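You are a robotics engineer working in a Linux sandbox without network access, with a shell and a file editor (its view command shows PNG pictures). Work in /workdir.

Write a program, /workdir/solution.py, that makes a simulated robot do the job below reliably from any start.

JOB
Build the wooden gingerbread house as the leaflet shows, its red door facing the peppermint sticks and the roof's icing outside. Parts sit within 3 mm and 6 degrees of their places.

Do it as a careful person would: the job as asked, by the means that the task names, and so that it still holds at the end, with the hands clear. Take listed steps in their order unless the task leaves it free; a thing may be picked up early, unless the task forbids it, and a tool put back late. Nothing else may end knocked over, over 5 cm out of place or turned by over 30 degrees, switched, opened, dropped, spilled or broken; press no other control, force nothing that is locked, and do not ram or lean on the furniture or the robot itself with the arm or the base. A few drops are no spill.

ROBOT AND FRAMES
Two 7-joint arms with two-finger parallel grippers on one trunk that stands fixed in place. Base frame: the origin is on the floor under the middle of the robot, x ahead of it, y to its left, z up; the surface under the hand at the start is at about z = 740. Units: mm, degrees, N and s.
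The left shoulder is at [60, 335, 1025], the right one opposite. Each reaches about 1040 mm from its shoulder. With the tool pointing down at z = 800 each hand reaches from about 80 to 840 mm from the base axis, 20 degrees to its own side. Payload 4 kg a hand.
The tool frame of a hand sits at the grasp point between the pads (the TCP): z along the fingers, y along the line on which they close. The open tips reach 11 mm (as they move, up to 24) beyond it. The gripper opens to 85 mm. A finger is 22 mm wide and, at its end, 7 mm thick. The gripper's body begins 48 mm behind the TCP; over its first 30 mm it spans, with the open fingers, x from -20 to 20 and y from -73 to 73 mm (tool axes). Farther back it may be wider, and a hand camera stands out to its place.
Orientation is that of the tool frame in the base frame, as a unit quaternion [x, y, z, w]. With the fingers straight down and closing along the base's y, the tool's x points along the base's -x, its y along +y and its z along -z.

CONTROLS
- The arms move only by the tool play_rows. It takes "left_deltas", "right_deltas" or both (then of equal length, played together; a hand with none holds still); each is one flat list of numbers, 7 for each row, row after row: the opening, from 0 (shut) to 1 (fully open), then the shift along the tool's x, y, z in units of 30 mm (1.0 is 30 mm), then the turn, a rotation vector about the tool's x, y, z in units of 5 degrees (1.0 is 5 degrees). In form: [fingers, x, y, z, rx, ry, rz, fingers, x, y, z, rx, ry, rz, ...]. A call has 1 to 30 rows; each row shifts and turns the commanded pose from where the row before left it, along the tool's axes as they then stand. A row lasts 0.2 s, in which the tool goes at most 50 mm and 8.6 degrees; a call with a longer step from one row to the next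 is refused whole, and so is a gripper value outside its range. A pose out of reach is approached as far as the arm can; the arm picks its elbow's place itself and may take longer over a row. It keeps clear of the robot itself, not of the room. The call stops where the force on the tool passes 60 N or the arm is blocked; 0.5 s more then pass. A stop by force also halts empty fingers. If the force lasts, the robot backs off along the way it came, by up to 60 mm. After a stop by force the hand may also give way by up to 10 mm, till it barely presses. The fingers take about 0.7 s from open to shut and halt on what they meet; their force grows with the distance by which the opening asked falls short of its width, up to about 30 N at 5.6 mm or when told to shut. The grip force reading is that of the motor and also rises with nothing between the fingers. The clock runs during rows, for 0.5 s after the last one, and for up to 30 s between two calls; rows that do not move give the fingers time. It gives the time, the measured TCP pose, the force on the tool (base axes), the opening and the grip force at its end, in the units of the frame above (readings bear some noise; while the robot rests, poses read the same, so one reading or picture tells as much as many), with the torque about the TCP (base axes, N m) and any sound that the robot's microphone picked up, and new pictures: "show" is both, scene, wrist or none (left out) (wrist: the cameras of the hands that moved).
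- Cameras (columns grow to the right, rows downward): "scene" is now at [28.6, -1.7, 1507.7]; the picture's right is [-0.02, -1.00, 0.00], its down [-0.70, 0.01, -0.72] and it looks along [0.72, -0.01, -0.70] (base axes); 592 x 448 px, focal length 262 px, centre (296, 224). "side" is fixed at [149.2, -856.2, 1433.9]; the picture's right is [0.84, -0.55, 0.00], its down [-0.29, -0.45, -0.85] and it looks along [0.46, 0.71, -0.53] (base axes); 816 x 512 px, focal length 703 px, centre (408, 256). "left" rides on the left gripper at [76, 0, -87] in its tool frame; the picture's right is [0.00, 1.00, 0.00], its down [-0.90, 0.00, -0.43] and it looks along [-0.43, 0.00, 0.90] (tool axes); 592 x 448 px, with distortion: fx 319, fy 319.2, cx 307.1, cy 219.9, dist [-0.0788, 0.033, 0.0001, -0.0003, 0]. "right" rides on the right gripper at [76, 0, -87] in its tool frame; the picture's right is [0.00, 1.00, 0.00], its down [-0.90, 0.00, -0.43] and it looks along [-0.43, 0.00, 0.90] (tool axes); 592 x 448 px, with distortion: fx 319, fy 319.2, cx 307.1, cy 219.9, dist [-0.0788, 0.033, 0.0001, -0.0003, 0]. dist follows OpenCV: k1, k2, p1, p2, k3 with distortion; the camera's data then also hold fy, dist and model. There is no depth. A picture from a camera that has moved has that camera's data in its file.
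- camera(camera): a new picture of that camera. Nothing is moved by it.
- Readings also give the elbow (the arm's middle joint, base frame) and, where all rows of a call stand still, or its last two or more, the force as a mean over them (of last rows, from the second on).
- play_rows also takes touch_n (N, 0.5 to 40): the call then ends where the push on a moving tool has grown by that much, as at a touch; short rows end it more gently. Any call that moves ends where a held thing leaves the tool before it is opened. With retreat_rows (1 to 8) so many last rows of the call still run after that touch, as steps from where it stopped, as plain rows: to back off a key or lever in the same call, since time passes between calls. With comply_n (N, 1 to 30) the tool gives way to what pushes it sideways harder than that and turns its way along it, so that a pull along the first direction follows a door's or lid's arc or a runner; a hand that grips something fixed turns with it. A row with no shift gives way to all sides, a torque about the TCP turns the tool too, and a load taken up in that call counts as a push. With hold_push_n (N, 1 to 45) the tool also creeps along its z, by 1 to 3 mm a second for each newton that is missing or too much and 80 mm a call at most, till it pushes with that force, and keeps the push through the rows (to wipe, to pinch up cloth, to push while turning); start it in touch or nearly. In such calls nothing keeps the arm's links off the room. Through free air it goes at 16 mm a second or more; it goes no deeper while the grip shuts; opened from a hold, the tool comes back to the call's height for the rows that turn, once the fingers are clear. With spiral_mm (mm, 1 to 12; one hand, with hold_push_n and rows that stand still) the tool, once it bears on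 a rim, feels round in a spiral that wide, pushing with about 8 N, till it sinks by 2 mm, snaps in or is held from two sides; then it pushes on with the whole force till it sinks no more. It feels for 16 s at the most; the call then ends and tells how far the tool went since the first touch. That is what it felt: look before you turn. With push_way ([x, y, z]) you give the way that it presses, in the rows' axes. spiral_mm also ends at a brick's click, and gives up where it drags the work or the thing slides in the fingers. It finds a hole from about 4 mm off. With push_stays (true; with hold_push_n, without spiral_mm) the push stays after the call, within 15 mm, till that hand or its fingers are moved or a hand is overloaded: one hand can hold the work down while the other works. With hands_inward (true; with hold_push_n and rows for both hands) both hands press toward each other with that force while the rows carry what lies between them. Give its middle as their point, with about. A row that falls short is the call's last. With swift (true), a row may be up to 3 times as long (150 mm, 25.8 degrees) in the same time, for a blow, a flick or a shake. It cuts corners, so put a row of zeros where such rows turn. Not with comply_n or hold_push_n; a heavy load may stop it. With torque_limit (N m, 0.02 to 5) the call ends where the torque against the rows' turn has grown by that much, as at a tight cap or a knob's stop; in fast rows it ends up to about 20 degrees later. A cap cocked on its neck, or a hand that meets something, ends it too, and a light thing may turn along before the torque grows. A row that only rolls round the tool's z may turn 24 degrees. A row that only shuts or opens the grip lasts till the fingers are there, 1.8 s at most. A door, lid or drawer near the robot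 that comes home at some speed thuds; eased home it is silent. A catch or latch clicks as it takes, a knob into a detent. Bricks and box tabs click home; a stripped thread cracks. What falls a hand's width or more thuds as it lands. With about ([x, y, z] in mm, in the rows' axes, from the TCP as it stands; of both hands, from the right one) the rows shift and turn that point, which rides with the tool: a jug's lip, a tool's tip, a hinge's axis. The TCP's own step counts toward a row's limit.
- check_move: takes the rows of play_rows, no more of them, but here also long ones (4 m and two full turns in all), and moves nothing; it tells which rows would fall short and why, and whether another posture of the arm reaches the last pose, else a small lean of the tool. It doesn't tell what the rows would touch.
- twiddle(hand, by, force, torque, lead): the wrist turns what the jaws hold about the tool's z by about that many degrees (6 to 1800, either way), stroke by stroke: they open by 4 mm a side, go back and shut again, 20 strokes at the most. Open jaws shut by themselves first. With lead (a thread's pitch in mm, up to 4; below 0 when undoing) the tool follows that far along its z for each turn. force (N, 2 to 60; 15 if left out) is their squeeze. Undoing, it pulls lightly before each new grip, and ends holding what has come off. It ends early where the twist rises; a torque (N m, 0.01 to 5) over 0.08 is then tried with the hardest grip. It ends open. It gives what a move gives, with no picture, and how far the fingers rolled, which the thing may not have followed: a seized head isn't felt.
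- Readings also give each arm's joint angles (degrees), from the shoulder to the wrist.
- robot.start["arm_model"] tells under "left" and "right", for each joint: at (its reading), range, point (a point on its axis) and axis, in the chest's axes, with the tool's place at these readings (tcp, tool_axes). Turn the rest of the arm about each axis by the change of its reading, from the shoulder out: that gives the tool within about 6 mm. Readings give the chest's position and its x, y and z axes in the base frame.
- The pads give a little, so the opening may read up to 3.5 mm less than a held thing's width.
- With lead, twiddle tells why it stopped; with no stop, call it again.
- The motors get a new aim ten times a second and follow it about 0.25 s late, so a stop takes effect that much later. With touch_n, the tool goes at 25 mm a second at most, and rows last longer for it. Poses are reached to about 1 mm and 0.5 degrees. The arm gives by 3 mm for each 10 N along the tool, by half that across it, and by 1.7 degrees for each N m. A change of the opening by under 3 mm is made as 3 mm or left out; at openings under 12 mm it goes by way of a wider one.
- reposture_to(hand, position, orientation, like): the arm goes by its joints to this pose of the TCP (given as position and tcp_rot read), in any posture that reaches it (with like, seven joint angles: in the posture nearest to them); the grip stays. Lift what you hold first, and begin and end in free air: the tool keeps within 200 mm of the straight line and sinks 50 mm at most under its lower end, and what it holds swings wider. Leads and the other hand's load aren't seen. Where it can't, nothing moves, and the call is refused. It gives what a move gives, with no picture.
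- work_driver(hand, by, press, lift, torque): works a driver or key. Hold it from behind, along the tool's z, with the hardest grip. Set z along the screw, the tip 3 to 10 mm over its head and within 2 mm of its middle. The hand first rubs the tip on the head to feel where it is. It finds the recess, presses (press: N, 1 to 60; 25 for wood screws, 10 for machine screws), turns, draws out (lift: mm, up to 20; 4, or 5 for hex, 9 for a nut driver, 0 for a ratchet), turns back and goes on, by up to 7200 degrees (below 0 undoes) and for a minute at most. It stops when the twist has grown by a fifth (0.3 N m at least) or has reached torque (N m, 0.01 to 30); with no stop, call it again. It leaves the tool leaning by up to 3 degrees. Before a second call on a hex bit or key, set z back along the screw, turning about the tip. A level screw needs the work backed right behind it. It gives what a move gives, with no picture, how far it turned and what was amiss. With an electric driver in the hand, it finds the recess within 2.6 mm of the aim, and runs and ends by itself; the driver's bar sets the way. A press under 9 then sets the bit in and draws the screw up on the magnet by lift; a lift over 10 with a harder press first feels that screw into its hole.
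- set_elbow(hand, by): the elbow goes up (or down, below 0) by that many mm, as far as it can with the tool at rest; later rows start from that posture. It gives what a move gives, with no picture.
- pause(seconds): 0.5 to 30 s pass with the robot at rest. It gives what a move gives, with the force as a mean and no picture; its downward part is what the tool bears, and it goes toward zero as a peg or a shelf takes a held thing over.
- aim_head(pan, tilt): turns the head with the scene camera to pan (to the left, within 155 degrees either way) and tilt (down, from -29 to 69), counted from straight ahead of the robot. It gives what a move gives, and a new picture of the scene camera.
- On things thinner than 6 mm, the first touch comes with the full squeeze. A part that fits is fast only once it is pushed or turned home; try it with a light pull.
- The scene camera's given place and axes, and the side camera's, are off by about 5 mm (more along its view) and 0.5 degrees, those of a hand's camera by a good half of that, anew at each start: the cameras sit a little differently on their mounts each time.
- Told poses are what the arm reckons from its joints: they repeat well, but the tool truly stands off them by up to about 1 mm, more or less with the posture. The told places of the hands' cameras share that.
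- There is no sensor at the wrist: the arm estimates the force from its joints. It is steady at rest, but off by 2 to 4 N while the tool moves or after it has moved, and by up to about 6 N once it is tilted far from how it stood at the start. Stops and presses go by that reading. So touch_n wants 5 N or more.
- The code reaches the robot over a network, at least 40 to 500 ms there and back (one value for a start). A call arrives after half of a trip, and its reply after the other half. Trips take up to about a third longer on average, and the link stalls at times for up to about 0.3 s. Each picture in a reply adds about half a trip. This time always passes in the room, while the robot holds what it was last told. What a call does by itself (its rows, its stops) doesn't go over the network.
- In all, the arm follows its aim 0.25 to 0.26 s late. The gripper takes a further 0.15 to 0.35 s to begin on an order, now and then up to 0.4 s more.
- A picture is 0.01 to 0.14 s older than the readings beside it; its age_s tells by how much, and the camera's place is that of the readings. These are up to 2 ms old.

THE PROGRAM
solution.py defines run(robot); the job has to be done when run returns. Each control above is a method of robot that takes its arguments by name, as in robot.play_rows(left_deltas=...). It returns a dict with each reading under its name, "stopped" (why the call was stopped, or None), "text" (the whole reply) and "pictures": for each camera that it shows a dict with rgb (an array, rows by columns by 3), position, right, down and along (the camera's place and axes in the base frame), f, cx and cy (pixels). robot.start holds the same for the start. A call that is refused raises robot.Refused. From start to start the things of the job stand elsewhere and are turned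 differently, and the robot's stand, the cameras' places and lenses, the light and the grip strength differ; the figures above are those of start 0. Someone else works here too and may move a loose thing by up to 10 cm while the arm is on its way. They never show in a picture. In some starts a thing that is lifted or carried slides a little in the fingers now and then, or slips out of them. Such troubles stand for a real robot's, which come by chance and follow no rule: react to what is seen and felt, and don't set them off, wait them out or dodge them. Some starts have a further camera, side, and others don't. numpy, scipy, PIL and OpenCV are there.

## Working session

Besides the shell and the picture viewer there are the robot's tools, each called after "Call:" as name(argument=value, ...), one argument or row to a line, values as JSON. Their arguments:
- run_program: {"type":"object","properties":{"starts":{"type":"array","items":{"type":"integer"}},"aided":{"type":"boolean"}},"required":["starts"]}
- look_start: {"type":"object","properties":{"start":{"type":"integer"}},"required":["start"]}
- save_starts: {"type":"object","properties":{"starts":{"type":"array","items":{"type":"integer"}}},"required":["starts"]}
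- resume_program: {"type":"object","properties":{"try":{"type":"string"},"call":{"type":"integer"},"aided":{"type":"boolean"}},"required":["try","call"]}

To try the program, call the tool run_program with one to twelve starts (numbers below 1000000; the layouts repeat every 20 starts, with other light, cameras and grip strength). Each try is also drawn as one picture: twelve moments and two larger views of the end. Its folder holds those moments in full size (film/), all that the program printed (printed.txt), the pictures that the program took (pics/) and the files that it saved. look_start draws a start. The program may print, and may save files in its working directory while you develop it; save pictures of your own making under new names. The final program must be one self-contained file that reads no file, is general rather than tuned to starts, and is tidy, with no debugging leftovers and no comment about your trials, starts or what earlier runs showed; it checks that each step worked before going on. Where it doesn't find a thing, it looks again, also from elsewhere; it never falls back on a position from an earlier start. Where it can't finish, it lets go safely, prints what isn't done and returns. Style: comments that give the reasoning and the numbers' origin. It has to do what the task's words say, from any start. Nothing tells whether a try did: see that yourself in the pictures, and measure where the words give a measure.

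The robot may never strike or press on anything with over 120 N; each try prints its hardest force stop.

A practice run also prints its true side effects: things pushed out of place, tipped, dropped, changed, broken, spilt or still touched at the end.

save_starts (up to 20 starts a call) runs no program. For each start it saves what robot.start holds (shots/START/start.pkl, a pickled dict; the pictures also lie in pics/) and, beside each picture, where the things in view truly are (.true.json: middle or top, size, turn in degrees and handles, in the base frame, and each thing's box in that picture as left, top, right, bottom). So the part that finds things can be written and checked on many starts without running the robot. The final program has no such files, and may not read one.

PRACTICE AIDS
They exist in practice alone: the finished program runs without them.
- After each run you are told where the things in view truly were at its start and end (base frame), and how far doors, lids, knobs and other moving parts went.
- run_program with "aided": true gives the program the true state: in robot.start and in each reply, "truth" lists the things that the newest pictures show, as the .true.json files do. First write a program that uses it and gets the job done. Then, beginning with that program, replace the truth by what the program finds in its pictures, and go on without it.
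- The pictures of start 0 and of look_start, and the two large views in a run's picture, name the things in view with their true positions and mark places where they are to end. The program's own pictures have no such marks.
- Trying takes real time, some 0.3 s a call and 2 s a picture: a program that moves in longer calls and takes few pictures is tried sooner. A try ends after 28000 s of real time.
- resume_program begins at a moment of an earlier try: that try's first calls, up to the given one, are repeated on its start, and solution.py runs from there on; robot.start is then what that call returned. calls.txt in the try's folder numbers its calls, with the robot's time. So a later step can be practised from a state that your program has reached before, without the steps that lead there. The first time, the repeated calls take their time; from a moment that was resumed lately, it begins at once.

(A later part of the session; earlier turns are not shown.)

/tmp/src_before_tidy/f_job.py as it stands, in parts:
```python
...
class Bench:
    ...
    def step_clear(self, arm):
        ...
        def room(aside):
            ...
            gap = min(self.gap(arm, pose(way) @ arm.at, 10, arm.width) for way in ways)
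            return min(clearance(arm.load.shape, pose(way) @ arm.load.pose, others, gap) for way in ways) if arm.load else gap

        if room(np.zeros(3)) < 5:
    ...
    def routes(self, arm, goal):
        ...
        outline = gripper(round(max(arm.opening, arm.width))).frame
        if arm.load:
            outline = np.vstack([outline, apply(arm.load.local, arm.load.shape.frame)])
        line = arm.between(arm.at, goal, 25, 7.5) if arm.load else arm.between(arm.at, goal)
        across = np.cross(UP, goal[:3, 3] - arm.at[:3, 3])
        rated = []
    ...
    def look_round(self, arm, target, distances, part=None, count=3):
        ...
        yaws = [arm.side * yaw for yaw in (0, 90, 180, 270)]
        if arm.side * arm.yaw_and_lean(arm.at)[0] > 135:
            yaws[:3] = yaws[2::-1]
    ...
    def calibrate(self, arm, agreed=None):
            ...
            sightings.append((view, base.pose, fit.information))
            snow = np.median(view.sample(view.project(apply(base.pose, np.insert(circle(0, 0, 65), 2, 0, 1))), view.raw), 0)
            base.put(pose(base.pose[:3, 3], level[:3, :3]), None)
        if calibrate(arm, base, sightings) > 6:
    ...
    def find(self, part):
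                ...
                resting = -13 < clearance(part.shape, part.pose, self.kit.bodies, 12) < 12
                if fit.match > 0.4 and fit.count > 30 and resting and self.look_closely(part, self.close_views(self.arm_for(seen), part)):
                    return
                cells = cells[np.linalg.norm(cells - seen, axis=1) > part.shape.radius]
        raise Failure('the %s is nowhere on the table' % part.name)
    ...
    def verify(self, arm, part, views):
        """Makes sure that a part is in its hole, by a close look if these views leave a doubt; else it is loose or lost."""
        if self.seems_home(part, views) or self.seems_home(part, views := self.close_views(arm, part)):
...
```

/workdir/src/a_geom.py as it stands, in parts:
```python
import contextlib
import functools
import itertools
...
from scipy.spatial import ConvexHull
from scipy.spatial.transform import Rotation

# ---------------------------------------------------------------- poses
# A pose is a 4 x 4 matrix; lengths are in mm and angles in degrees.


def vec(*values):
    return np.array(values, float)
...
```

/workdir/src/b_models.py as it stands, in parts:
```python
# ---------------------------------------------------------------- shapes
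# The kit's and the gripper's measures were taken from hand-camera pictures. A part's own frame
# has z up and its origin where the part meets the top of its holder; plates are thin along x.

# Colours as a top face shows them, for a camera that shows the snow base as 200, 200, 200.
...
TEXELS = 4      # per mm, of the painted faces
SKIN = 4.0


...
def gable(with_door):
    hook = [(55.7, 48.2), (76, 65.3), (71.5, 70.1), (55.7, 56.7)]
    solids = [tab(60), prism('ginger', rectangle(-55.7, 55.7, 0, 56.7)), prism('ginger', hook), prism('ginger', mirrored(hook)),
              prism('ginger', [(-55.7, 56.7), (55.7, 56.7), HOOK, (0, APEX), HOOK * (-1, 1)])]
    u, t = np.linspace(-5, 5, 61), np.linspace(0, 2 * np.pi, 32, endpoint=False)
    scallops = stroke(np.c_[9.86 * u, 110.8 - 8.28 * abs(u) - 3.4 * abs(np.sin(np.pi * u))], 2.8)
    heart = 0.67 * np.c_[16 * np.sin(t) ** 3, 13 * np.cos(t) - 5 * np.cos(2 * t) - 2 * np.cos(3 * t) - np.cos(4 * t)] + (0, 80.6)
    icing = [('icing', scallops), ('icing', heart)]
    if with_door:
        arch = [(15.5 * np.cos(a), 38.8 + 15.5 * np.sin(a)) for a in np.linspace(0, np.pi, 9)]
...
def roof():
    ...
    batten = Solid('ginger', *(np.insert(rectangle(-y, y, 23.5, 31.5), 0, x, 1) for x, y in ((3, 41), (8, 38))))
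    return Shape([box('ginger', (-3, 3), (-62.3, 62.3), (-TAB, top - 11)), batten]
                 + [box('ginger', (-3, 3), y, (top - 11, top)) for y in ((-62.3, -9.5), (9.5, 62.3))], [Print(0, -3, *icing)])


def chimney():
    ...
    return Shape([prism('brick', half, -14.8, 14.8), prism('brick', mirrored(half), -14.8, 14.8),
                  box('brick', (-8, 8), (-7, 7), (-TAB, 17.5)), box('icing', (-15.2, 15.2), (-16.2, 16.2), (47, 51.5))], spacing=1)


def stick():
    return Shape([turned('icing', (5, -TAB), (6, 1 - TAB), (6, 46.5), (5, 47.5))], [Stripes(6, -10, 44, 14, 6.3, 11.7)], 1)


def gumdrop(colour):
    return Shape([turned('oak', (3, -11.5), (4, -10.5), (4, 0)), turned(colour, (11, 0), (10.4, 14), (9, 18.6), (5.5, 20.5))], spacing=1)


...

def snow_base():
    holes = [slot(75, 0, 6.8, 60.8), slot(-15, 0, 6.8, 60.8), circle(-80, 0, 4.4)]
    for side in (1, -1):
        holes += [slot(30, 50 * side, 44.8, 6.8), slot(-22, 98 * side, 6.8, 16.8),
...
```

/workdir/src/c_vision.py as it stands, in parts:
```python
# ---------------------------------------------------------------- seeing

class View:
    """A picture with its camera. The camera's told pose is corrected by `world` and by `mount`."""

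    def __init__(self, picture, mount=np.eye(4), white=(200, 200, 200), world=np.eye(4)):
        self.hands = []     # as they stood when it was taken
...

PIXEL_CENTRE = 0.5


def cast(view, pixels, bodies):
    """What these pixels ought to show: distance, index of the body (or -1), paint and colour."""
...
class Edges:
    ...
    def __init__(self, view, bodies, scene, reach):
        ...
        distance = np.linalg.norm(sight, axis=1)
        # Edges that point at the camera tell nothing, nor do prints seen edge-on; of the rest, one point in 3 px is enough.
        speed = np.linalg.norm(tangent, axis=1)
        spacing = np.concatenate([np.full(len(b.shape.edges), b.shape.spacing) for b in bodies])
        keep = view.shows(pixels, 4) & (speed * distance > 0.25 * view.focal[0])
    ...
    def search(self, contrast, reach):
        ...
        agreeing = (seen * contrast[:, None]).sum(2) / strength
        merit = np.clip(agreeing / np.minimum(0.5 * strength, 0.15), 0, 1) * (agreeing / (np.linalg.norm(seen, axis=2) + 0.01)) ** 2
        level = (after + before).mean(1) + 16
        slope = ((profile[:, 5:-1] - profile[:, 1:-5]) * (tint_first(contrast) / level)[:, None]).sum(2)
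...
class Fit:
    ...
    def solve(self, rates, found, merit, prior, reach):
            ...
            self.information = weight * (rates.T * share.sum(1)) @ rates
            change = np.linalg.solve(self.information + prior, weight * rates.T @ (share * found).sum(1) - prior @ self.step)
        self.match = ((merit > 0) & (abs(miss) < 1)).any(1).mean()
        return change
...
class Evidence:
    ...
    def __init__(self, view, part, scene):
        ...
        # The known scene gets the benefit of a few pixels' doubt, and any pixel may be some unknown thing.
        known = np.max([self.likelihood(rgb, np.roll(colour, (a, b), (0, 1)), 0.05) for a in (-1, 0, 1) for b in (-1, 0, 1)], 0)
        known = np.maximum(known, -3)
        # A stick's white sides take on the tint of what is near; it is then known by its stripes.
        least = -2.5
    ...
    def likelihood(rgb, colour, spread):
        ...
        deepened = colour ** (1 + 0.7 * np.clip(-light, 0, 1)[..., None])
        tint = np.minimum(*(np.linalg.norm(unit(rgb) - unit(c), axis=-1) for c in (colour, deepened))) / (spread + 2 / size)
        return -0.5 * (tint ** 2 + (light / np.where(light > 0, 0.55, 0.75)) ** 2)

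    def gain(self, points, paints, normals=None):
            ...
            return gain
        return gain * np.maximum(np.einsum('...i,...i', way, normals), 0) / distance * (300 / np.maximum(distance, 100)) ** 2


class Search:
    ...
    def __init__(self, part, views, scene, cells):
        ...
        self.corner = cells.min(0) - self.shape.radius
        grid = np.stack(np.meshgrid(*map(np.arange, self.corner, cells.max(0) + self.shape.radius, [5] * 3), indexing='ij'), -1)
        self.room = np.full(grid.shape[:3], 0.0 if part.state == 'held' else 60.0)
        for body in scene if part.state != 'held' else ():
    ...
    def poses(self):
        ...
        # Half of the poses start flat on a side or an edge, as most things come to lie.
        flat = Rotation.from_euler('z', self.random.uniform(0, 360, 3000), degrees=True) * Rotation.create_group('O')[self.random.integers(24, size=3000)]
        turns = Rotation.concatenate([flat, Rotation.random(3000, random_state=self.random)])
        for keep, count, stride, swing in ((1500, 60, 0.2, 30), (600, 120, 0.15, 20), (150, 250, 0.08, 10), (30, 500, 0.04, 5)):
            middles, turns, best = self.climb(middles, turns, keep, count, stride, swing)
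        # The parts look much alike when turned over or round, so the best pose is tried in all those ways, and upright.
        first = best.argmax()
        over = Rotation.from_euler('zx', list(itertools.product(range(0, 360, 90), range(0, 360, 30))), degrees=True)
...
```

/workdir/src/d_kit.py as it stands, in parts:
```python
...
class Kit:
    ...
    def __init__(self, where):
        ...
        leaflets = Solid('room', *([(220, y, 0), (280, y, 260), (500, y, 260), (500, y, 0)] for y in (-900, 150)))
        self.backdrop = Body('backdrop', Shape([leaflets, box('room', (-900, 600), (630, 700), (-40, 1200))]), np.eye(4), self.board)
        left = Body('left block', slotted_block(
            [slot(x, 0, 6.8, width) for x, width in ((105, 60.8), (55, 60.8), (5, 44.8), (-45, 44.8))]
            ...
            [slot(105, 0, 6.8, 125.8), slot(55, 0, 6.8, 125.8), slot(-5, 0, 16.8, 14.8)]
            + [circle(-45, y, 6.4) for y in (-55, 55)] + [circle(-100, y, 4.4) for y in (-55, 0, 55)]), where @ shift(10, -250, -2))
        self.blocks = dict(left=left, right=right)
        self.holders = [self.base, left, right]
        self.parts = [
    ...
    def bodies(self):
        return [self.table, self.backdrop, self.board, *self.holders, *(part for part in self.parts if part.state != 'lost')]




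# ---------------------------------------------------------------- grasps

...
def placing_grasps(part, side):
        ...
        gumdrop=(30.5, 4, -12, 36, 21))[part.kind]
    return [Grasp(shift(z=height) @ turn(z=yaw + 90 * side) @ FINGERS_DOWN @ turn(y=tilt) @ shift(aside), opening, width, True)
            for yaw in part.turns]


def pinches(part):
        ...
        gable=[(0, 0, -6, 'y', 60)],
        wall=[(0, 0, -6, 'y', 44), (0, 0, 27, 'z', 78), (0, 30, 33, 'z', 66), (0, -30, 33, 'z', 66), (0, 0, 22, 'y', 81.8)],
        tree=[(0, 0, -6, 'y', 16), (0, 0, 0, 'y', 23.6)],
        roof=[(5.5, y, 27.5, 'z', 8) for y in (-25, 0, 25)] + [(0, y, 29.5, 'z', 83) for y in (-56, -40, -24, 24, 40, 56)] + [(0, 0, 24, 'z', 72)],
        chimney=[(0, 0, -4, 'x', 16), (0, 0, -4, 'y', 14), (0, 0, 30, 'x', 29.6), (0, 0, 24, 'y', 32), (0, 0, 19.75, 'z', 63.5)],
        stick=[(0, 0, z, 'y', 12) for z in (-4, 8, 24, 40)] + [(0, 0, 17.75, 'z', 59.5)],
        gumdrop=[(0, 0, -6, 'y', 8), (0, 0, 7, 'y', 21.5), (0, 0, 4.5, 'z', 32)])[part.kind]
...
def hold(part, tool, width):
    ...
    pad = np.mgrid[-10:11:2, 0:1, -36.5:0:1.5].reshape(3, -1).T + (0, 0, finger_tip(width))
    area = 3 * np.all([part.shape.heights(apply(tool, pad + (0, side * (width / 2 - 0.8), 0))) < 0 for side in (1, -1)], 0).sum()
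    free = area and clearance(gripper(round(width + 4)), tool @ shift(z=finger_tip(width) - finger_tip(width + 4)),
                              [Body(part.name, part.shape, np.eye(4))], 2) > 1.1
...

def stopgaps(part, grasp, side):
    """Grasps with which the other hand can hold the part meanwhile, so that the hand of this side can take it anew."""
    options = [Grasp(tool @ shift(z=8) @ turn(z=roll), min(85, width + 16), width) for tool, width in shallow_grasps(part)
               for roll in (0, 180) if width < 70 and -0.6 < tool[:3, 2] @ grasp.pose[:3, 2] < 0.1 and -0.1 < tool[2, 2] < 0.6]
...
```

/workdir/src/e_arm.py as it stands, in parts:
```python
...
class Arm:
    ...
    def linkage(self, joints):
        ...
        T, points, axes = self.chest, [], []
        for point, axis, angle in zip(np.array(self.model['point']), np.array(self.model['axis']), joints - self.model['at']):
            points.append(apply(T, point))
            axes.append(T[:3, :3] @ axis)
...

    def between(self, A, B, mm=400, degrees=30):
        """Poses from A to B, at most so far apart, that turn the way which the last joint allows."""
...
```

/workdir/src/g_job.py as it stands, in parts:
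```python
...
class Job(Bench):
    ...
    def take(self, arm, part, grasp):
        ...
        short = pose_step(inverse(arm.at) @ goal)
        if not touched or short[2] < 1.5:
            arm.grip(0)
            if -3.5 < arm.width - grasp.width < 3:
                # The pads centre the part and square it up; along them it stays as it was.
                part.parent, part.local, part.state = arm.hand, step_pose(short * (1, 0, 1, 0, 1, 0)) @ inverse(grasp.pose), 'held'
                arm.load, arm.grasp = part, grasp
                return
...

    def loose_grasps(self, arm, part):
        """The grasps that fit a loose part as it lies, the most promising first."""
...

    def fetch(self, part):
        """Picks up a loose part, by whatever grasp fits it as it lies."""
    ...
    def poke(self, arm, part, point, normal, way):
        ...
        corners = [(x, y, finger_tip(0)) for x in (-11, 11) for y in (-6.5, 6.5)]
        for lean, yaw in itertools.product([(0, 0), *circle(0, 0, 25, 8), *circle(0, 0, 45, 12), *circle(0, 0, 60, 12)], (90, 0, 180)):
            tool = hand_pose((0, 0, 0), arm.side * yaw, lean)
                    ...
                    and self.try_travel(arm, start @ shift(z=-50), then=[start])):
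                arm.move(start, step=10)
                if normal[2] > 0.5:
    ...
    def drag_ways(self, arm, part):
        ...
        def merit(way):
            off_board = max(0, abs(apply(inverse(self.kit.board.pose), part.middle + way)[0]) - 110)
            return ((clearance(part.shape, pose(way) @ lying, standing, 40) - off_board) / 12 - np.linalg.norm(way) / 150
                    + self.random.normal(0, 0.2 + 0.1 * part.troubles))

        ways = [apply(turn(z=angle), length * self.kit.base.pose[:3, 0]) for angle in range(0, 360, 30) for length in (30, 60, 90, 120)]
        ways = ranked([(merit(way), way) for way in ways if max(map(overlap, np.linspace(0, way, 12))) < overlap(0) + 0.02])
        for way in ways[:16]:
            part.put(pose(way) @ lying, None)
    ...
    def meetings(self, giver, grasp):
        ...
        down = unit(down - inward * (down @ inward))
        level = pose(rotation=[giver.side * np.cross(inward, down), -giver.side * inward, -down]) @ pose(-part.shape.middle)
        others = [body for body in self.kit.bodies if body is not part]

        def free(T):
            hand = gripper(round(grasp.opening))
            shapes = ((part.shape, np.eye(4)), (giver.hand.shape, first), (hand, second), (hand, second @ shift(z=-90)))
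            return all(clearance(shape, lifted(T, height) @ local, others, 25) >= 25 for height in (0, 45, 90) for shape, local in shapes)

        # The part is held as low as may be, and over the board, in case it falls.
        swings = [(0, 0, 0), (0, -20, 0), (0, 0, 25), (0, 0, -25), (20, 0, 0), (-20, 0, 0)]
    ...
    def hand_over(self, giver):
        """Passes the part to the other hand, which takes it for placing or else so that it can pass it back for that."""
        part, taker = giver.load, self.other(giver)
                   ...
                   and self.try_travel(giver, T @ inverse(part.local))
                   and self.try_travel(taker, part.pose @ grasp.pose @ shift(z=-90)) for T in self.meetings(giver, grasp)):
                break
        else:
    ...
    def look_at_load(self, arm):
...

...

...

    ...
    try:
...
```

View /workdir/v/leaf.png

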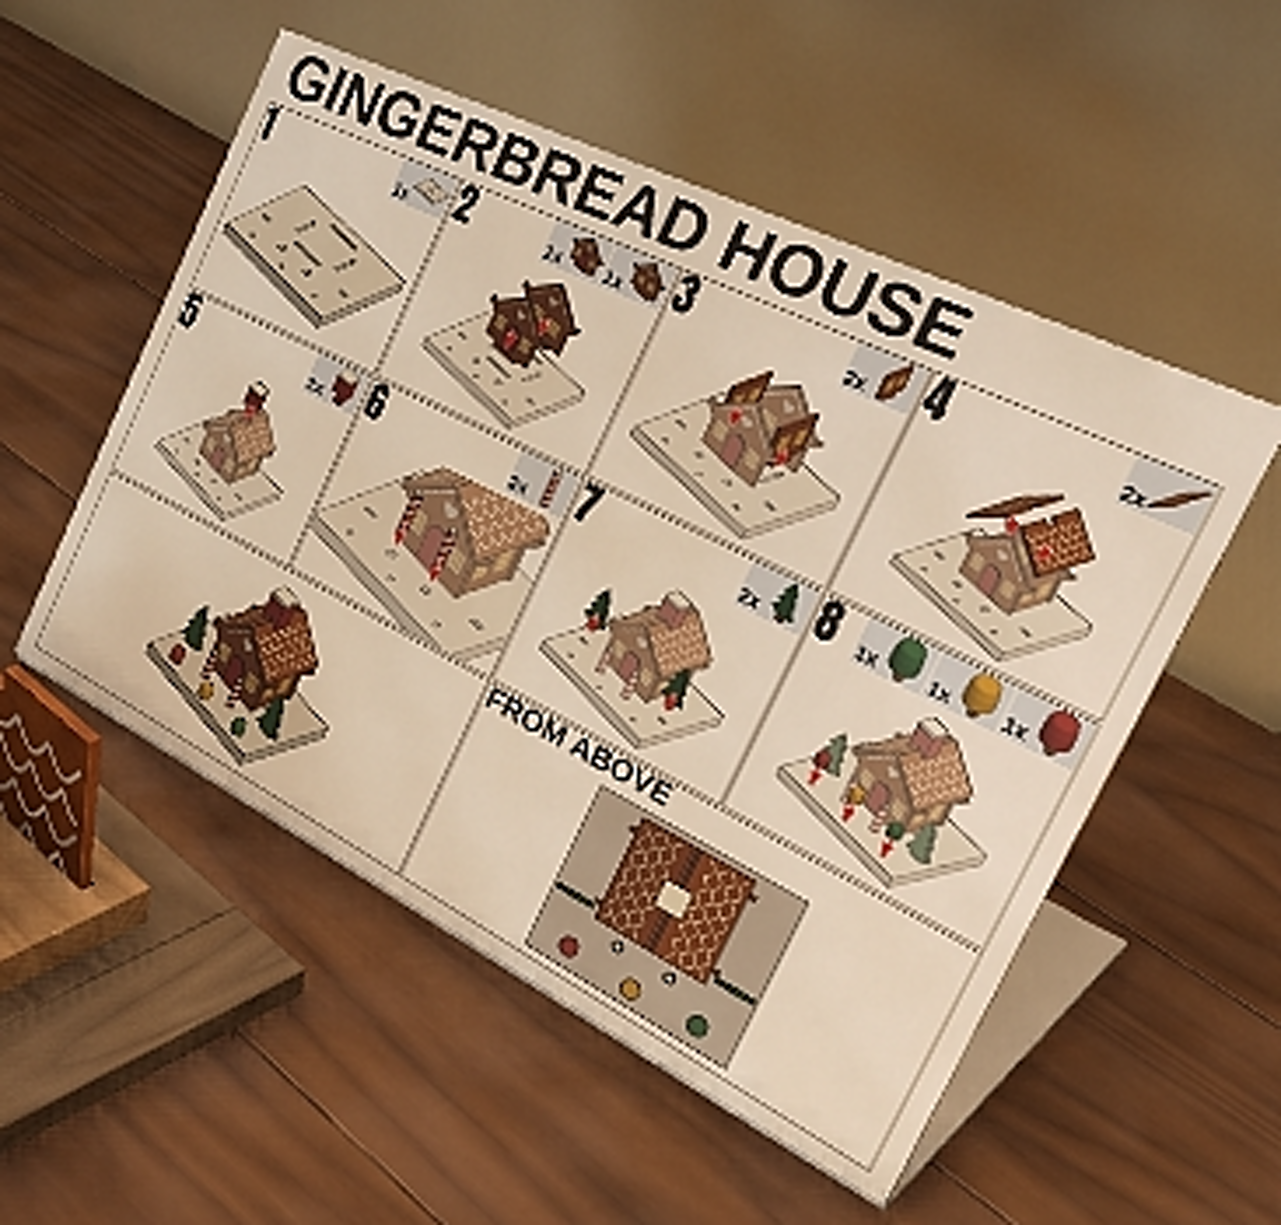

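View /tmp/a.png

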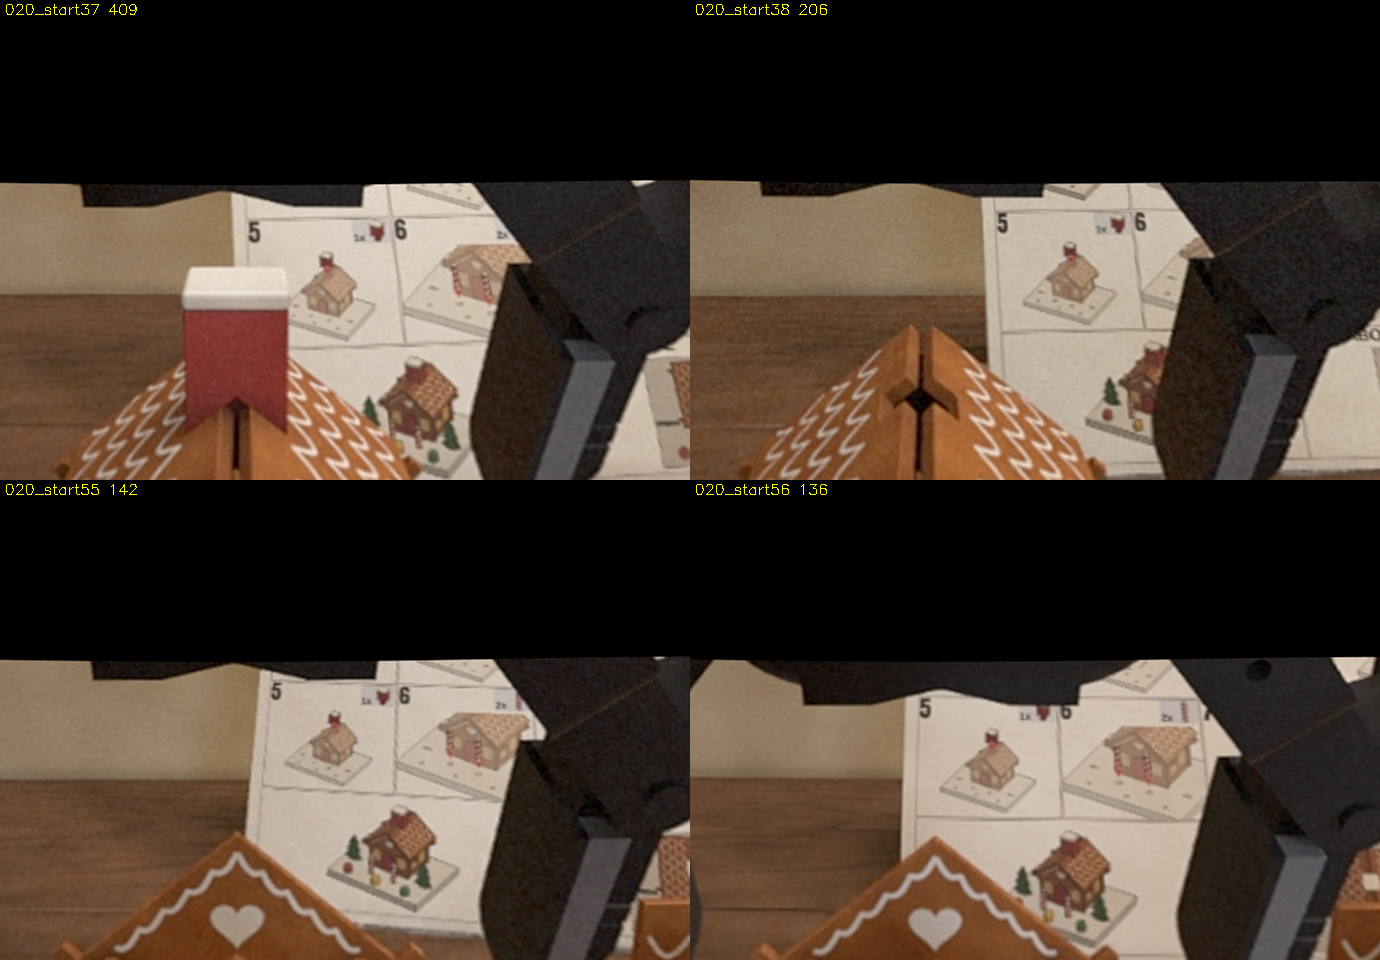

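```bash
cd /workdir && cat > /tmp/e.py <<'EOF'
exec(open('/workdir/dev/ed.py').read())
sub(A,"import contextlib\n",'''"""Builds the wooden gingerbread house.

The program knows the kit's shapes and the leaflet's steps, and keeps a model of where everything
is. The head's camera finds the snow base roughly; both hands' cameras are calibrated on it, and
from then on the model is corrected, before each grasp and each insertion, by fitting its edges to
the hands' pictures. Each part is drawn out of its block, lowered into its place till it touches,
and looked at afterwards. A part that has slipped or been moved is searched for, picked up as it
lies and, if need be, passed between the hands till it is held the right way.
"""
import contextlib
''')
sub(A,"from scipy.spatial.transform import Rotation\n\n# ---","from scipy.spatial.transform import Rotation\n\n\n# ---")
sub(A,"""lengths are in mm and angles in degrees.


def vec""","""lengths are in mm and angles in degrees.

def vec""")
# ---- shapes
sub(B,"""# The kit's and the gripper's measures were taken from hand-camera pictures. A part's own frame
# has z up and its origin where the part meets the top of its holder; plates are thin along x.
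""","""# The kit's and the gripper's sizes are as measured with the hands' cameras. A part's own frame
# has z up and its origin where the part meets the top of its holder; plates are thin along x.
""")
sub(B,"SKIN = 4.0\n","SKIN = 4.0      # square mm of a shape's outside for each point that stands for it\n")
sub(B,"""    solids = [tab(60), prism('ginger', rectangle(-55.7, 55.7, 0, 56.7)), prism('ginger', hook), prism('ginger', mirrored(hook)),
              prism('ginger', [(-55.7, 56.7), (55.7, 56.7), HOOK, (0, APEX), HOOK * (-1, 1)])]
""","""    peak = [(-55.7, 56.7), (55.7, 56.7), HOOK, (0, APEX), HOOK * (-1, 1)]
    outlines = (rectangle(-55.7, 55.7, 0, 56.7), hook, mirrored(hook), peak)
    solids = [tab(60)] + [prism('ginger', outline) for outline in outlines]
""")
sub(B,"""    heart = 0.67 * np.c_[16 * np.sin(t) ** 3, 13 * np.cos(t) - 5 * np.cos(2 * t) - 2 * np.cos(3 * t) - np.cos(4 * t)] + (0, 80.6)
    icing = [('icing', scallops), ('icing', heart)]
""","""    heart = np.c_[16 * np.sin(t) ** 3, 13 * np.cos(t) - 5 * np.cos(2 * t) - 2 * np.cos(3 * t) - np.cos(4 * t)]
    icing = [('icing', scallops), ('icing', 0.67 * heart + (0, 80.6))]
""")
sub(B,"""    return Shape([box('ginger', (-3, 3), (-62.3, 62.3), (-TAB, top - 11)), batten]
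                 + [box('ginger', (-3, 3), y, (top - 11, top)) for y in ((-62.3, -9.5), (9.5, 62.3))], [Print(0, -3, *icing)])
""","""    ridge = [box('ginger', (-3, 3), y, (top - 11, top)) for y in ((-62.3, -9.5), (9.5, 62.3))]
    return Shape([box('ginger', (-3, 3), (-62.3, 62.3), (-TAB, top - 11)), batten, *ridge], [Print(0, -3, *icing)])
""")
sub(B,"""                  box('brick', (-8, 8), (-7, 7), (-TAB, 17.5)), box('icing', (-15.2, 15.2), (-16.2, 16.2), (47, 51.5))], spacing=1)
""","""                  box('brick', (-8, 8), (-7, 7), (-TAB, 17.5)),
                  box('icing', (-15.2, 15.2), (-16.2, 16.2), (47, 51.5))], spacing=1)
""")
sub(B,"""(6, 46.5), (5, 47.5))], [Stripes(6, -10, 44, 14, 6.3, 11.7)], 1)
""","""(6, 46.5), (5, 47.5))],
                 [Stripes(radius=6, low=-10, high=44, period=14, width=6.3, start=11.7)], spacing=1)
""")
sub(B,"""(4, 0)), turned(colour, (11, 0)""","""(4, 0)),
                  turned(colour, (11, 0)""")
sub(B,'''def snow_base():
''','''def snow_base():
    """Each hole is 0.8 mm wider than what goes into it."""
''')
# ---- vision
sub(C,"""# ---------------------------------------------------------------- seeing

""","""# ---------------------------------------------------------------- seeing

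PIXEL_CENTRE = 0.5      # the cameras' data count from the first pixel's corner, OpenCV from its middle


""")
sub(C,"PIXEL_CENTRE = 0.5\n\n\ndef cast","def cast")
sub(C,"""        # Edges that point at the camera tell nothing, nor do prints seen edge-on; of the rest, one point in 3 px is enough.
""","""        # Edges that point at the camera tell nothing, nor do prints seen edge-on;
        # of the rest, one point in 3 px is enough.
""")
sub(C,"""        merit = np.clip(agreeing / np.minimum(0.5 * strength, 0.15), 0, 1) * (agreeing / (np.linalg.norm(seen, axis=2) + 0.01)) ** 2
""","""        # A step counts fully from half the expected strength on, and less the more its colour differs.
        merit = np.clip(agreeing / np.minimum(0.5 * strength, 0.15), 0, 1)
        merit *= (agreeing / (np.linalg.norm(seen, axis=2) + 0.01)) ** 2
        # It lies where the slope peaks, which a parabola through three samples gives to a fraction of a pixel.
""")
sub(C,"""            change = np.linalg.solve(self.information + prior, weight * rates.T @ (share * found).sum(1) - prior @ self.step)
""","""            pull = weight * rates.T @ (share * found).sum(1) - prior @ self.step
            change = np.linalg.solve(self.information + prior, pull)
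""")
sub(C,"""        known = np.max([self.likelihood(rgb, np.roll(colour, (a, b), (0, 1)), 0.05) for a in (-1, 0, 1) for b in (-1, 0, 1)], 0)
""","""        known = np.max([self.likelihood(rgb, np.roll(colour, (a, b), (0, 1)), 0.05)
                        for a in (-1, 0, 1) for b in (-1, 0, 1)], 0)
""")
sub(C,"""        tint = np.minimum(*(np.linalg.norm(unit(rgb) - unit(c), axis=-1) for c in (colour, deepened))) / (spread + 2 / size)
        return -0.5 * (tint ** 2 + (light""","""        tint = np.minimum(*(np.linalg.norm(unit(rgb) - unit(c), axis=-1) for c in (colour, deepened)))
        return -0.5 * ((tint / (spread + 2 / size)) ** 2 + (light""")
sub(C,"""        return gain * np.maximum(np.einsum('...i,...i', way, normals), 0) / distance * (300 / np.maximum(distance, 100)) ** 2
""","""        facing = np.maximum(np.einsum('...i,...i', way, normals), 0) / distance
        return gain * facing * (300 / np.maximum(distance, 100)) ** 2
""")
sub(C,"""        grid = np.stack(np.meshgrid(*map(np.arange, self.corner, cells.max(0) + self.shape.radius, [5] * 3), indexing='ij'), -1)
""","""        ticks = (np.arange(low, high, 5) for low, high in zip(self.corner, cells.max(0) + self.shape.radius))
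        grid = np.stack(np.meshgrid(*ticks, indexing='ij'), -1)
""")
sub(C,"""        flat = Rotation.from_euler('z', self.random.uniform(0, 360, 3000), degrees=True) * Rotation.create_group('O')[self.random.integers(24, size=3000)]
        turns = Rotation.concatenate([flat, Rotation.random(3000, random_state=self.random)])
        for keep, count, stride, swing in ((1500, 60, 0.2, 30), (600, 120, 0.15, 20), (150, 250, 0.08, 10), (30, 500, 0.04, 5)):
            middles, turns, best = self.climb(middles, turns, keep, count, stride, swing)
        # The parts look much alike when turned over or round, so the best pose is tried in all those ways, and upright.
""","""        yaws = Rotation.from_euler('z', self.random.uniform(0, 360, 3000), degrees=True)
        flat = yaws * Rotation.create_group('O')[self.random.integers(24, size=3000)]
        turns = Rotation.concatenate([flat, Rotation.random(3000, random_state=self.random)])
        # Ever fewer poses are judged ever more finely.
        for stage in ((1500, 60, 0.2, 30), (600, 120, 0.15, 20), (150, 250, 0.08, 10), (30, 500, 0.04, 5)):
            middles, turns, best = self.climb(middles, turns, *stage)
        # Parts look much alike when turned over or round, so the best pose is tried in all those ways, and upright.
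""")
# ---- kit
sub(D,"""        self.backdrop = Body('backdrop', Shape([leaflets, box('room', (-900, 600), (630, 700), (-40, 1200))]), np.eye(4), self.board)
""","""        side_wall = box('room', (-900, 600), (630, 700), (-40, 1200))
        self.backdrop = Body('backdrop', Shape([leaflets, side_wall]), np.eye(4), self.board)
""")
sub(D,"""            + [circle(-45, y, 6.4) for y in (-55, 55)] + [circle(-100, y, 4.4) for y in (-55, 0, 55)]), where @ shift(10, -250, -2))
        self.blocks = dict(left=left, right=right)
""","""            + [circle(-45, y, 6.4) for y in (-55, 55)]
            + [circle(-100, y, 4.4) for y in (-55, 0, 55)]), where @ shift(10, -250, -2))
""")
sub(D,"""        return [self.table, self.backdrop, self.board, *self.holders, *(part for part in self.parts if part.state != 'lost')]




""","""        \"\"\"Everything whose place is known.\"\"\"
        known = [part for part in self.parts if part.state != 'lost']
        return [self.table, self.backdrop, self.board, *self.holders, *known]


""")
sub(D,"""    return [Grasp(shift(z=height) @ turn(z=yaw + 90 * side) @ FINGERS_DOWN @ turn(y=tilt) @ shift(aside), opening, width, True)
            for yaw in part.turns]
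""","""    tool = FINGERS_DOWN @ turn(y=tilt) @ shift(aside)
    return [Grasp(shift(z=height) @ turn(z=yaw + 90 * side) @ tool, opening, width, True) for yaw in part.turns]
""")
sub(D,"""        wall=[(0, 0, -6, 'y', 44), (0, 0, 27, 'z', 78), (0, 30, 33, 'z', 66), (0, -30, 33, 'z', 66), (0, 0, 22, 'y', 81.8)],
""","""        wall=[(0, 0, -6, 'y', 44), (0, 0, 27, 'z', 78), (0, 30, 33, 'z', 66), (0, -30, 33, 'z', 66),
              (0, 0, 22, 'y', 81.8)],
""")
sub(D,"""        roof=[(5.5, y, 27.5, 'z', 8) for y in (-25, 0, 25)] + [(0, y, 29.5, 'z', 83) for y in (-56, -40, -24, 24, 40, 56)] + [(0, 0, 24, 'z', 72)],
        chimney=[(0, 0, -4, 'x', 16), (0, 0, -4, 'y', 14), (0, 0, 30, 'x', 29.6), (0, 0, 24, 'y', 32), (0, 0, 19.75, 'z', 63.5)],
""","""        roof=[*((5.5, y, 27.5, 'z', 8) for y in (-25, 0, 25)),
              *((0, y, 29.5, 'z', 83) for y in (-56, -40, -24, 24, 40, 56)), (0, 0, 24, 'z', 72)],
        chimney=[(0, 0, -4, 'x', 16), (0, 0, -4, 'y', 14), (0, 0, 30, 'x', 29.6), (0, 0, 24, 'y', 32),
                 (0, 0, 19.75, 'z', 63.5)],
""")
sub(D,"""    area = 3 * np.all([part.shape.heights(apply(tool, pad + (0, side * (width / 2 - 0.8), 0))) < 0 for side in (1, -1)], 0).sum()
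""","""    bearing = [part.shape.heights(apply(tool, pad + (0, side * (width / 2 - 0.8), 0))) < 0 for side in (1, -1)]
    area = 2 * 1.5 * np.all(bearing, 0).sum()
""")
cut(D,"""    options = [Grasp(tool @ shift(z=8) @ turn(z=roll), min(85, width + 16), width) for tool""",None,'''    def is_handy(tool):
        """About square to the first hand, and from the part's side, so that its top stays free."""
        return -0.6 < tool[:3, 2] @ grasp.pose[:3, 2] < 0.1 and -0.1 < tool[2, 2] < 0.6

    def has_room(option):
        alone = [Body(part.name, part.shape, np.eye(4))]
        return (clearance(gripper(round(option.opening)), option.pose, alone, 3) > 2.5
                and room_between(grasp, option) > 4 and takeovers(part, option, side))

    options = [Grasp(tool @ shift(z=8) @ turn(z=roll), min(85, width + 16), width)
               for tool, width in shallow_grasps(part) for roll in (0, 180) if width < 70 and is_handy(tool)]
    options = ranked([(area, option) for option in options if (area := hold(part, option.pose, option.width)) > 30])
    return list(itertools.islice(filter(has_room, options), 4))
''')
# ---- arm
sub(E,"""        for point, axis, angle in zip(np.array(self.model['point']), np.array(self.model['axis']), joints - self.model['at']):
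""","""        for point, axis, angle in zip(vec(*self.model['point']), vec(*self.model['axis']), joints - self.model['at']):
""")
# ---- bench
sub(F,"""            return min(clearance(arm.load.shape, pose(way) @ arm.load.pose, others, gap) for way in ways) if arm.load else gap
""","""            if arm.load:
                gap = min(clearance(arm.load.shape, pose(way) @ arm.load.pose, others, gap) for way in ways)
            return gap
""")
sub(F,"""            snow = np.median(view.sample(view.project(apply(base.pose, np.insert(circle(0, 0, 65), 2, 0, 1))), view.raw), 0)
""","""            # A ring on the base's white top gives the camera's colour cast.
            white_ring = apply(base.pose, np.insert(circle(0, 0, 65), 2, 0, 1))
            snow = np.median(view.sample(view.project(white_ring), view.raw), 0)
""")
sub(F,"""                if fit.match > 0.4 and fit.count > 30 and resting and self.look_closely(part, self.close_views(self.arm_for(seen), part)):
                    return
""","""                is_likely = fit.match > 0.4 and fit.count > 30 and resting
                if is_likely and self.look_closely(part, self.close_views(self.arm_for(seen), part)):
                    return
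""")
sub(F,'''"""Makes sure that a part is in its hole, by a close look if these views leave a doubt; else it is loose or lost."""''',
 '''"""Whether a part is in its hole, by a close look if these views leave a doubt; if not, it is loose or lost."""''')
for f in (A,B,C,D,E,F,G):
    s=open('/workdir/'+f).read().strip('\n')+'\n'
    open('/workdir/'+f,'w').write(s if f==A else '\n\n'+s)
EOF
python /tmp/e.py; grep -n '\.blocks' src/*.py dev/dbg.py dev/rec.py dev/t35.py
```

```text
(no output)
```

```bash
cd /workdir && cat > /tmp/e.py <<'EOF'
exec(open('/workdir/dev/ed.py').read())
sub(G,"""                part.parent, part.local, part.state = arm.hand, step_pose(short * (1, 0, 1, 0, 1, 0)) @ inverse(grasp.pose), 'held'
""","""                local = step_pose(short * (1, 0, 1, 0, 1, 0)) @ inverse(grasp.pose)
                part.parent, part.local, part.state = arm.hand, local, 'held'
""")
sub(G,"""        if not touched or short[2] < 1.5:
            arm.grip(0)
            if -3.5""","""        if not touched or short[2] < 1.5:
            arm.grip(0)
            # The opening tells whether they hold it as planned; it reads up to 3.5 mm too little.
            if -3.5""")
cut(G,"    def loose_grasps(self, arm, part):","    def fetch(self, part):",'''    def fitting_grasps(self, arm, part):
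        """The grasps that a loose part's neighbours leave room for, each with a merit, the best first."""
        def room(tool, width):
            return self.gap(arm, part.pose @ tool, 2, width, [part])

        def lean(tool):
            return np.degrees(np.arccos(np.clip(-part.pose[2, :3] @ tool[:3, 2], -1, 1)))

        def deepened(tool, width):
            for deeper in (tool @ shift(z=depth) for depth in (12, 8, 5, 3.5, 2.5, 1.5)):
                if room(deeper, width) > 0.3 and (area := hold(part, deeper, width)) > 20:
                    return deeper, area
            return tool, 0

        # A placing grasp spares the hand-over. Any other is the better the more of the pads bears on the
        # part, the nearer it is to the part's middle, and the more the fingers have left to open.
        rated = [(2.5 - abs(arm.outward_yaw(part.pose @ grasp.pose) - 90) / 900, grasp)
                 for grasp in placing_grasps(part, arm.side)
                 if lean(grasp.pose) < 55 and room(grasp.pose, grasp.width) > 1]
        for tool, width in shallow_grasps(part):
            if lean(tool) < 62 and room(tool, width) > 0.3:
                tool, area = deepened(tool, width)
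                lever = np.linalg.norm(apply(tool, (0, 0, finger_tip(width))) - part.shape.middle)
                merit = min(area, 120) / 120 - lever / 200 + min(85 - width, 10) / 10
                rated += [(merit, Grasp(tool @ turn(z=roll), min(85, width + 18), width)) for roll in (0, 180) if area]
        return sorted(((merit - lean(grasp.pose) / 70, grasp) for merit, grasp in rated), key=lambda pair: -pair[0])

    def loose_grasps(self, arm, part):
        """The grasps with which a loose part can be got at, lifted and then placed, the most promising first."""
        others, rated = [body for body in self.kit.bodies if body is not part], []
        for merit, grasp in self.fitting_grasps(arm, part):
            tool = part.pose @ grasp.pose
            # The fingers come as wide as there is room for; their tips may all but graze the ground.
            for opening in (grasp.opening, min(grasp.opening, grasp.width + 11), min(grasp.opening, grasp.width + 6)):
                spare = min(self.gap(arm, tool @ shift(z=-back), 5, opening, [part]) for back in (3, 12, 25, 50))
                if spare > 1.5 and clearance(gripper(round(opening)), tool, [part], 1) > 0.5:
                    break
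            else:
                continue
            grasp = grasp._replace(opening=opening)
            snag = min(clearance(part.shape, pose(share * way_out(part, grasp)) @ part.pose, others, 0)
                       for share in (0.4, 0.7, 1))
            if snag > -5 and self.open_above(arm, tool @ shift(z=-50), 6, opening):
                # The more room there is, also for the other hand to take it over, the better.
                # After a trouble chance has a say, so that the same grasp isn't tried over and over.
                merit += spare / 8 + min(opening - grasp.width, 14) / 20 + snag / 5
                merit += room_to_take_over(part, grasp, -arm.side) / 10 - abs(arm.outward_yaw(tool) - 90) / 600
                rated.append((merit + self.random.normal(0, 0.1 * part.troubles), grasp))
                if len(rated) > 60:
                    break
        return (grasp for grasp in ranked(rated)
                if grasp.for_placing or takeovers(part, grasp, -arm.side) or stopgaps(part, grasp, arm.side))

''')
sub(D,"def stopgaps(part, grasp, side):",'''def room_to_take_over(part, grasp, side):
    """The most room, up to 12 mm, that the hand of this side would have; -3 if it can't take the part for placing."""
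    if grasp.for_placing:
        return 12
    options = takeovers(part, grasp, side)
    return room_between(grasp, options[0]) if options else -3


def stopgaps(part, grasp, side):''')
sub(E,"    def between(self, A, B",'''    def outward_yaw(self, T):
        """The yaw toward the arm's own side; at 90 the last joint is at ease and the camera on the outside."""
        return self.side * self.yaw_and_lean(T)[0]

    def between(self, A, B''')
sub(F,"if arm.side * arm.yaw_and_lean(arm.at)[0] > 135:","if arm.outward_yaw(arm.at) > 135:")
sub(G,"yaw = arm.side * arm.yaw_and_lean(tool)[0]\n","yaw = arm.outward_yaw(tool)\n")
cut(G,"        for lean, yaw in itertools.product([(0, 0)","                arm.move(start, step=10)","""        leans = [(0, 0), *circle(0, 0, 25, 8), *circle(0, 0, 45, 12), *circle(0, 0, 60, 12)]
        for lean, yaw in itertools.product(leans, (90, 0, 180)):
            tool = hand_pose((0, 0, 0), arm.side * yaw, lean)
            tips = apply(tool, corners)
            tool = pose(point - tips[tips @ normal < (tips @ normal).min() + 1].mean(0)) @ tool
            start = pose(10 * normal) @ tool
            stroke_poses = (start @ shift(z=-25), start, tool, pose(way / 2) @ tool, pose(way) @ tool)
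            if (clearance(gripper(0), start, [part], 8) > 7.5 and self.open_above(arm, start @ shift(z=-50), 6, 0)
                    and all(self.gap(arm, T, 3, 0, [part]) > 2.5 for T in stroke_poses)
                    and self.try_travel(arm, start @ shift(z=-50), then=[start])):
""")
sub(G,"""            return ((clearance(part.shape, pose(way) @ lying, standing, 40) - off_board) / 12 - np.linalg.norm(way) / 150
                    + self.random.normal(0, 0.2 + 0.1 * part.troubles))

        ways = [apply(turn(z=angle), length * self.kit.base.pose[:3, 0]) for angle in range(0, 360, 30) for length in (30, 60, 90, 120)]
        ways = ranked([(merit(way), way) for way in ways if max(map(overlap, np.linspace(0, way, 12))) < overlap(0) + 0.02])
""","""            room = clearance(part.shape, pose(way) @ lying, standing, 40) - off_board
            return room / 12 - np.linalg.norm(way) / 150 + self.random.normal(0, 0.2 + 0.1 * part.troubles)

        ways = [self.kit.base.pose[:3, :2] @ way for length in (30, 60, 90, 120) for way in circle(0, 0, length, 12)]
        ways = ranked([(merit(way), way) for way in ways
                       if max(map(overlap, np.linspace(0, way, 12))) < overlap(0) + 0.02])
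""")
sub(G,"""        level = pose(rotation=[giver.side * np.cross(inward, down), -giver.side * inward, -down]) @ pose(-part.shape.middle)
        others = [body for body in self.kit.bodies if body is not part]

        def free(T):
            hand = gripper(round(grasp.opening))
            shapes = ((part.shape, np.eye(4)), (giver.hand.shape, first), (hand, second), (hand, second @ shift(z=-90)))
            return all(clearance(shape, lifted(T, height) @ local, others, 25) >= 25 for height in (0, 45, 90) for shape, local in shapes)
""","""        level = pose(rotation=[giver.side * np.cross(inward, down), -giver.side * inward, -down])
        level = level @ pose(-part.shape.middle)
        others, hand = [body for body in self.kit.bodies if body is not part], gripper(round(grasp.opening))
        shapes = ((part.shape, np.eye(4)), (giver.hand.shape, first), (hand, second), (hand, second @ shift(z=-90)))

        def free(T):
            return all(clearance(shape, lifted(T, height) @ local, others, 25) >= 25
                       for height in (0, 45, 90) for shape, local in shapes)
""")
sub(G,'''"""Passes the part to the other hand, which takes it for placing or else so that it can pass it back for that."""''',
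 '''"""Passes the part to the other hand, which takes it for placing, or else so that it can pass it back."""''')
sub(G,"""                   and self.try_travel(taker, part.pose @ grasp.pose @ shift(z=-90)) for T in self.meetings(giver, grasp)):
""","""                   and self.try_travel(taker, part.pose @ grasp.pose @ shift(z=-90))
                   for T in self.meetings(giver, grasp)):
""")
sub(G,"""        for slide, swing, penalty in ((0, 0.25, 0), (0, 1.5, 0.08), (4, 1, 0.08), (8, 1, 0.08), (12, 1, 0.08), (16, 1, 0.08)):
""","""        for slide, swing in ((0, 0.25), (0, 1.5), (4, 1), (8, 1), (12, 1), (16, 1)):
""")
sub(G,"""            trials.append((fit.match - penalty * (abs(fit.step[4]) < 1.6 or slide > 0), part.pose))
""","""            needs_proof = slide > 0 or swing > 1 and abs(fit.step[4]) < 1.6
            trials.append((fit.match - 0.08 * needs_proof, part.pose))
""")
sub(G,"""            waypoints.append(standing @ pose((edge[0] - 12, grip[1, 3], edge[2] + finger_tip(24) - overlap), grip[:3, :3]))
""","""            position = (edge[0] - 24 / 2, grip[1, 3], edge[2] + finger_tip(24) - overlap)
            waypoints.append(standing @ pose(position, grip[:3, :3]))
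""")
sub(G,"""        self.find_base((self.robot.aim_head(pan=(0, 20, -20)[attempt % 3], tilt=52) if attempt else self.robot.start)['pictures'])
""","""        reply = self.robot.aim_head(pan=(0, 20, -20)[attempt % 3], tilt=52) if attempt else self.robot.start
        self.find_base(reply['pictures'])
""")
cut(G,"    def build(self):","    def set_down(self, arm):",'''    def build(self):
        """Works through the leaflet's steps. The house is inspected before the roof goes on,
        before the chimney and at the end; also after each trouble, and once a loose part has been fetched."""
        for attempt in range(6):
            try:
                self.prepare(attempt)
                break
            except (Trouble, self.robot.Refused) as trouble:
                print('%s; looking again' % trouble)
        else:
            raise Failure('the kit was not found')
        inspected, is_suspect = None, False     # how many parts were still to do when the house was last found sound
        for _ in range(250):                    # two steps a part, and plenty to spare for troubles
            to_do = [part for part in self.kit.parts if part.state != 'placed']
            part = next((arm.load for arm in self.arms if arm.load), to_do[0] if to_do else None)
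            state = part.state if part else 'waiting'
            is_stage = not part or state == 'waiting' and part.name in ('right roof panel', 'chimney')
            is_due = is_stage and inspected != len(to_do) or is_suspect and state in ('waiting', 'loose')
            try:
                if is_due and self.kit.on(self.kit.base):
                    is_suspect = not self.inspect()
                    inspected = None if is_suspect else len(to_do)
                elif part:
                    self.advance(part)
                    is_suspect |= state == 'loose' and part.state == 'held'
                else:
                    return
            except (Trouble, self.robot.Refused) as trouble:
                print('%s; trying again' % trouble)
                part, is_suspect = part or self.kit.parts[-1], True
                part.troubles += 1
                if part.troubles > 16:
                    raise Failure('the %s gave trouble too often' % part.name) from trouble
        raise Failure('the parts do not stay in their places')

''')
cut(G,"def run(robot):",None,'''def run(robot):
    job = Job(robot)
    try:
        job.build()
        print('The house is built.')
    except Exception as error:      # whatever has ended the job, the hands must still let go and leave
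        missing = ', '.join(part.name for part in job.kit.parts if part.state != 'placed')
        print('Not finished: %s. Not done: %s.' % (error, missing or 'the last inspection'))
    job.clear_hands()
''')
EOF
python /tmp/e.py; awk '{ if (length($0)>120) print FILENAME":"FNR": "$0 }' src/*.py | cut -c1-200; dev/mk.sh; timeout 500 dev/both.sh dev/t35.py 24 gable,wall,roof,chimney,stick,tree,gumdrop | cut -c1-170
```

```text
2047 solution.py
1 chimney at [ 48. -88.  16.] tilt 90: OK 1s
3 red gumdrop at [ -65. -208.    9.] tilt 34: OK 4s
5 left tree at [-46. 138.   3.] tilt 2: OK 1s
7 green gumdrop at [ -89. -139.   -9.] tilt 12: OK 3s
9 left roof panel at [  14. -121.    6.] tilt 23: drag[90.  0.] OK 7s
11 door gable at [ 59. 104.  35.] tilt 51: OK 2s
13 yellow gumdrop at [-51. -14.  11.] tilt 79: OK 2s
15 green gumdrop at [-118. -145.   -9.] tilt 12: OK 4s
17 right tree at [-93. 147.  -9.] tilt 31: OK 1s
19 right stick at [-39. -74.   6.] tilt 11: OK 4s
21 right roof panel at [-64. -74.  34.] tilt 41: OK 4s
23 window gable at [ 73. -10.   3.] tilt 0: OK 0s
0 red gumdrop at [ -55. -160.   -9.] tilt 12: OK 2s
2 red gumdrop at [-108. -262.    9.] tilt 12: OK 3s
4 right tree at [ 20. 107.   3.] tilt 0: drag[45. 78.] OK 4s
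6 chimney at [ -78. -150.   -5.] tilt 1: OK 2s
8 right tree at [ -82. -113.    3.] tilt 0: OK 1s
10 right tree at [-101.  194.    1.] tilt 0: OK 1s
12 right stick at [-30. -78.   6.] tilt 38: OK 3s
14 right wall at [-53.   3.  29.] tilt 41: OK 2s
16 left stick at [  0. -89.   6.] tilt 10: OK 3s
18 yellow gumdrop at [-54. -95.  11.] tilt 12: OK 3s
20 yellow gumdrop at [-39. -83.  11.] tilt 34: OK 2s
22 right tree at [-133.  157.  -17.] tilt 0: OK 1s
```

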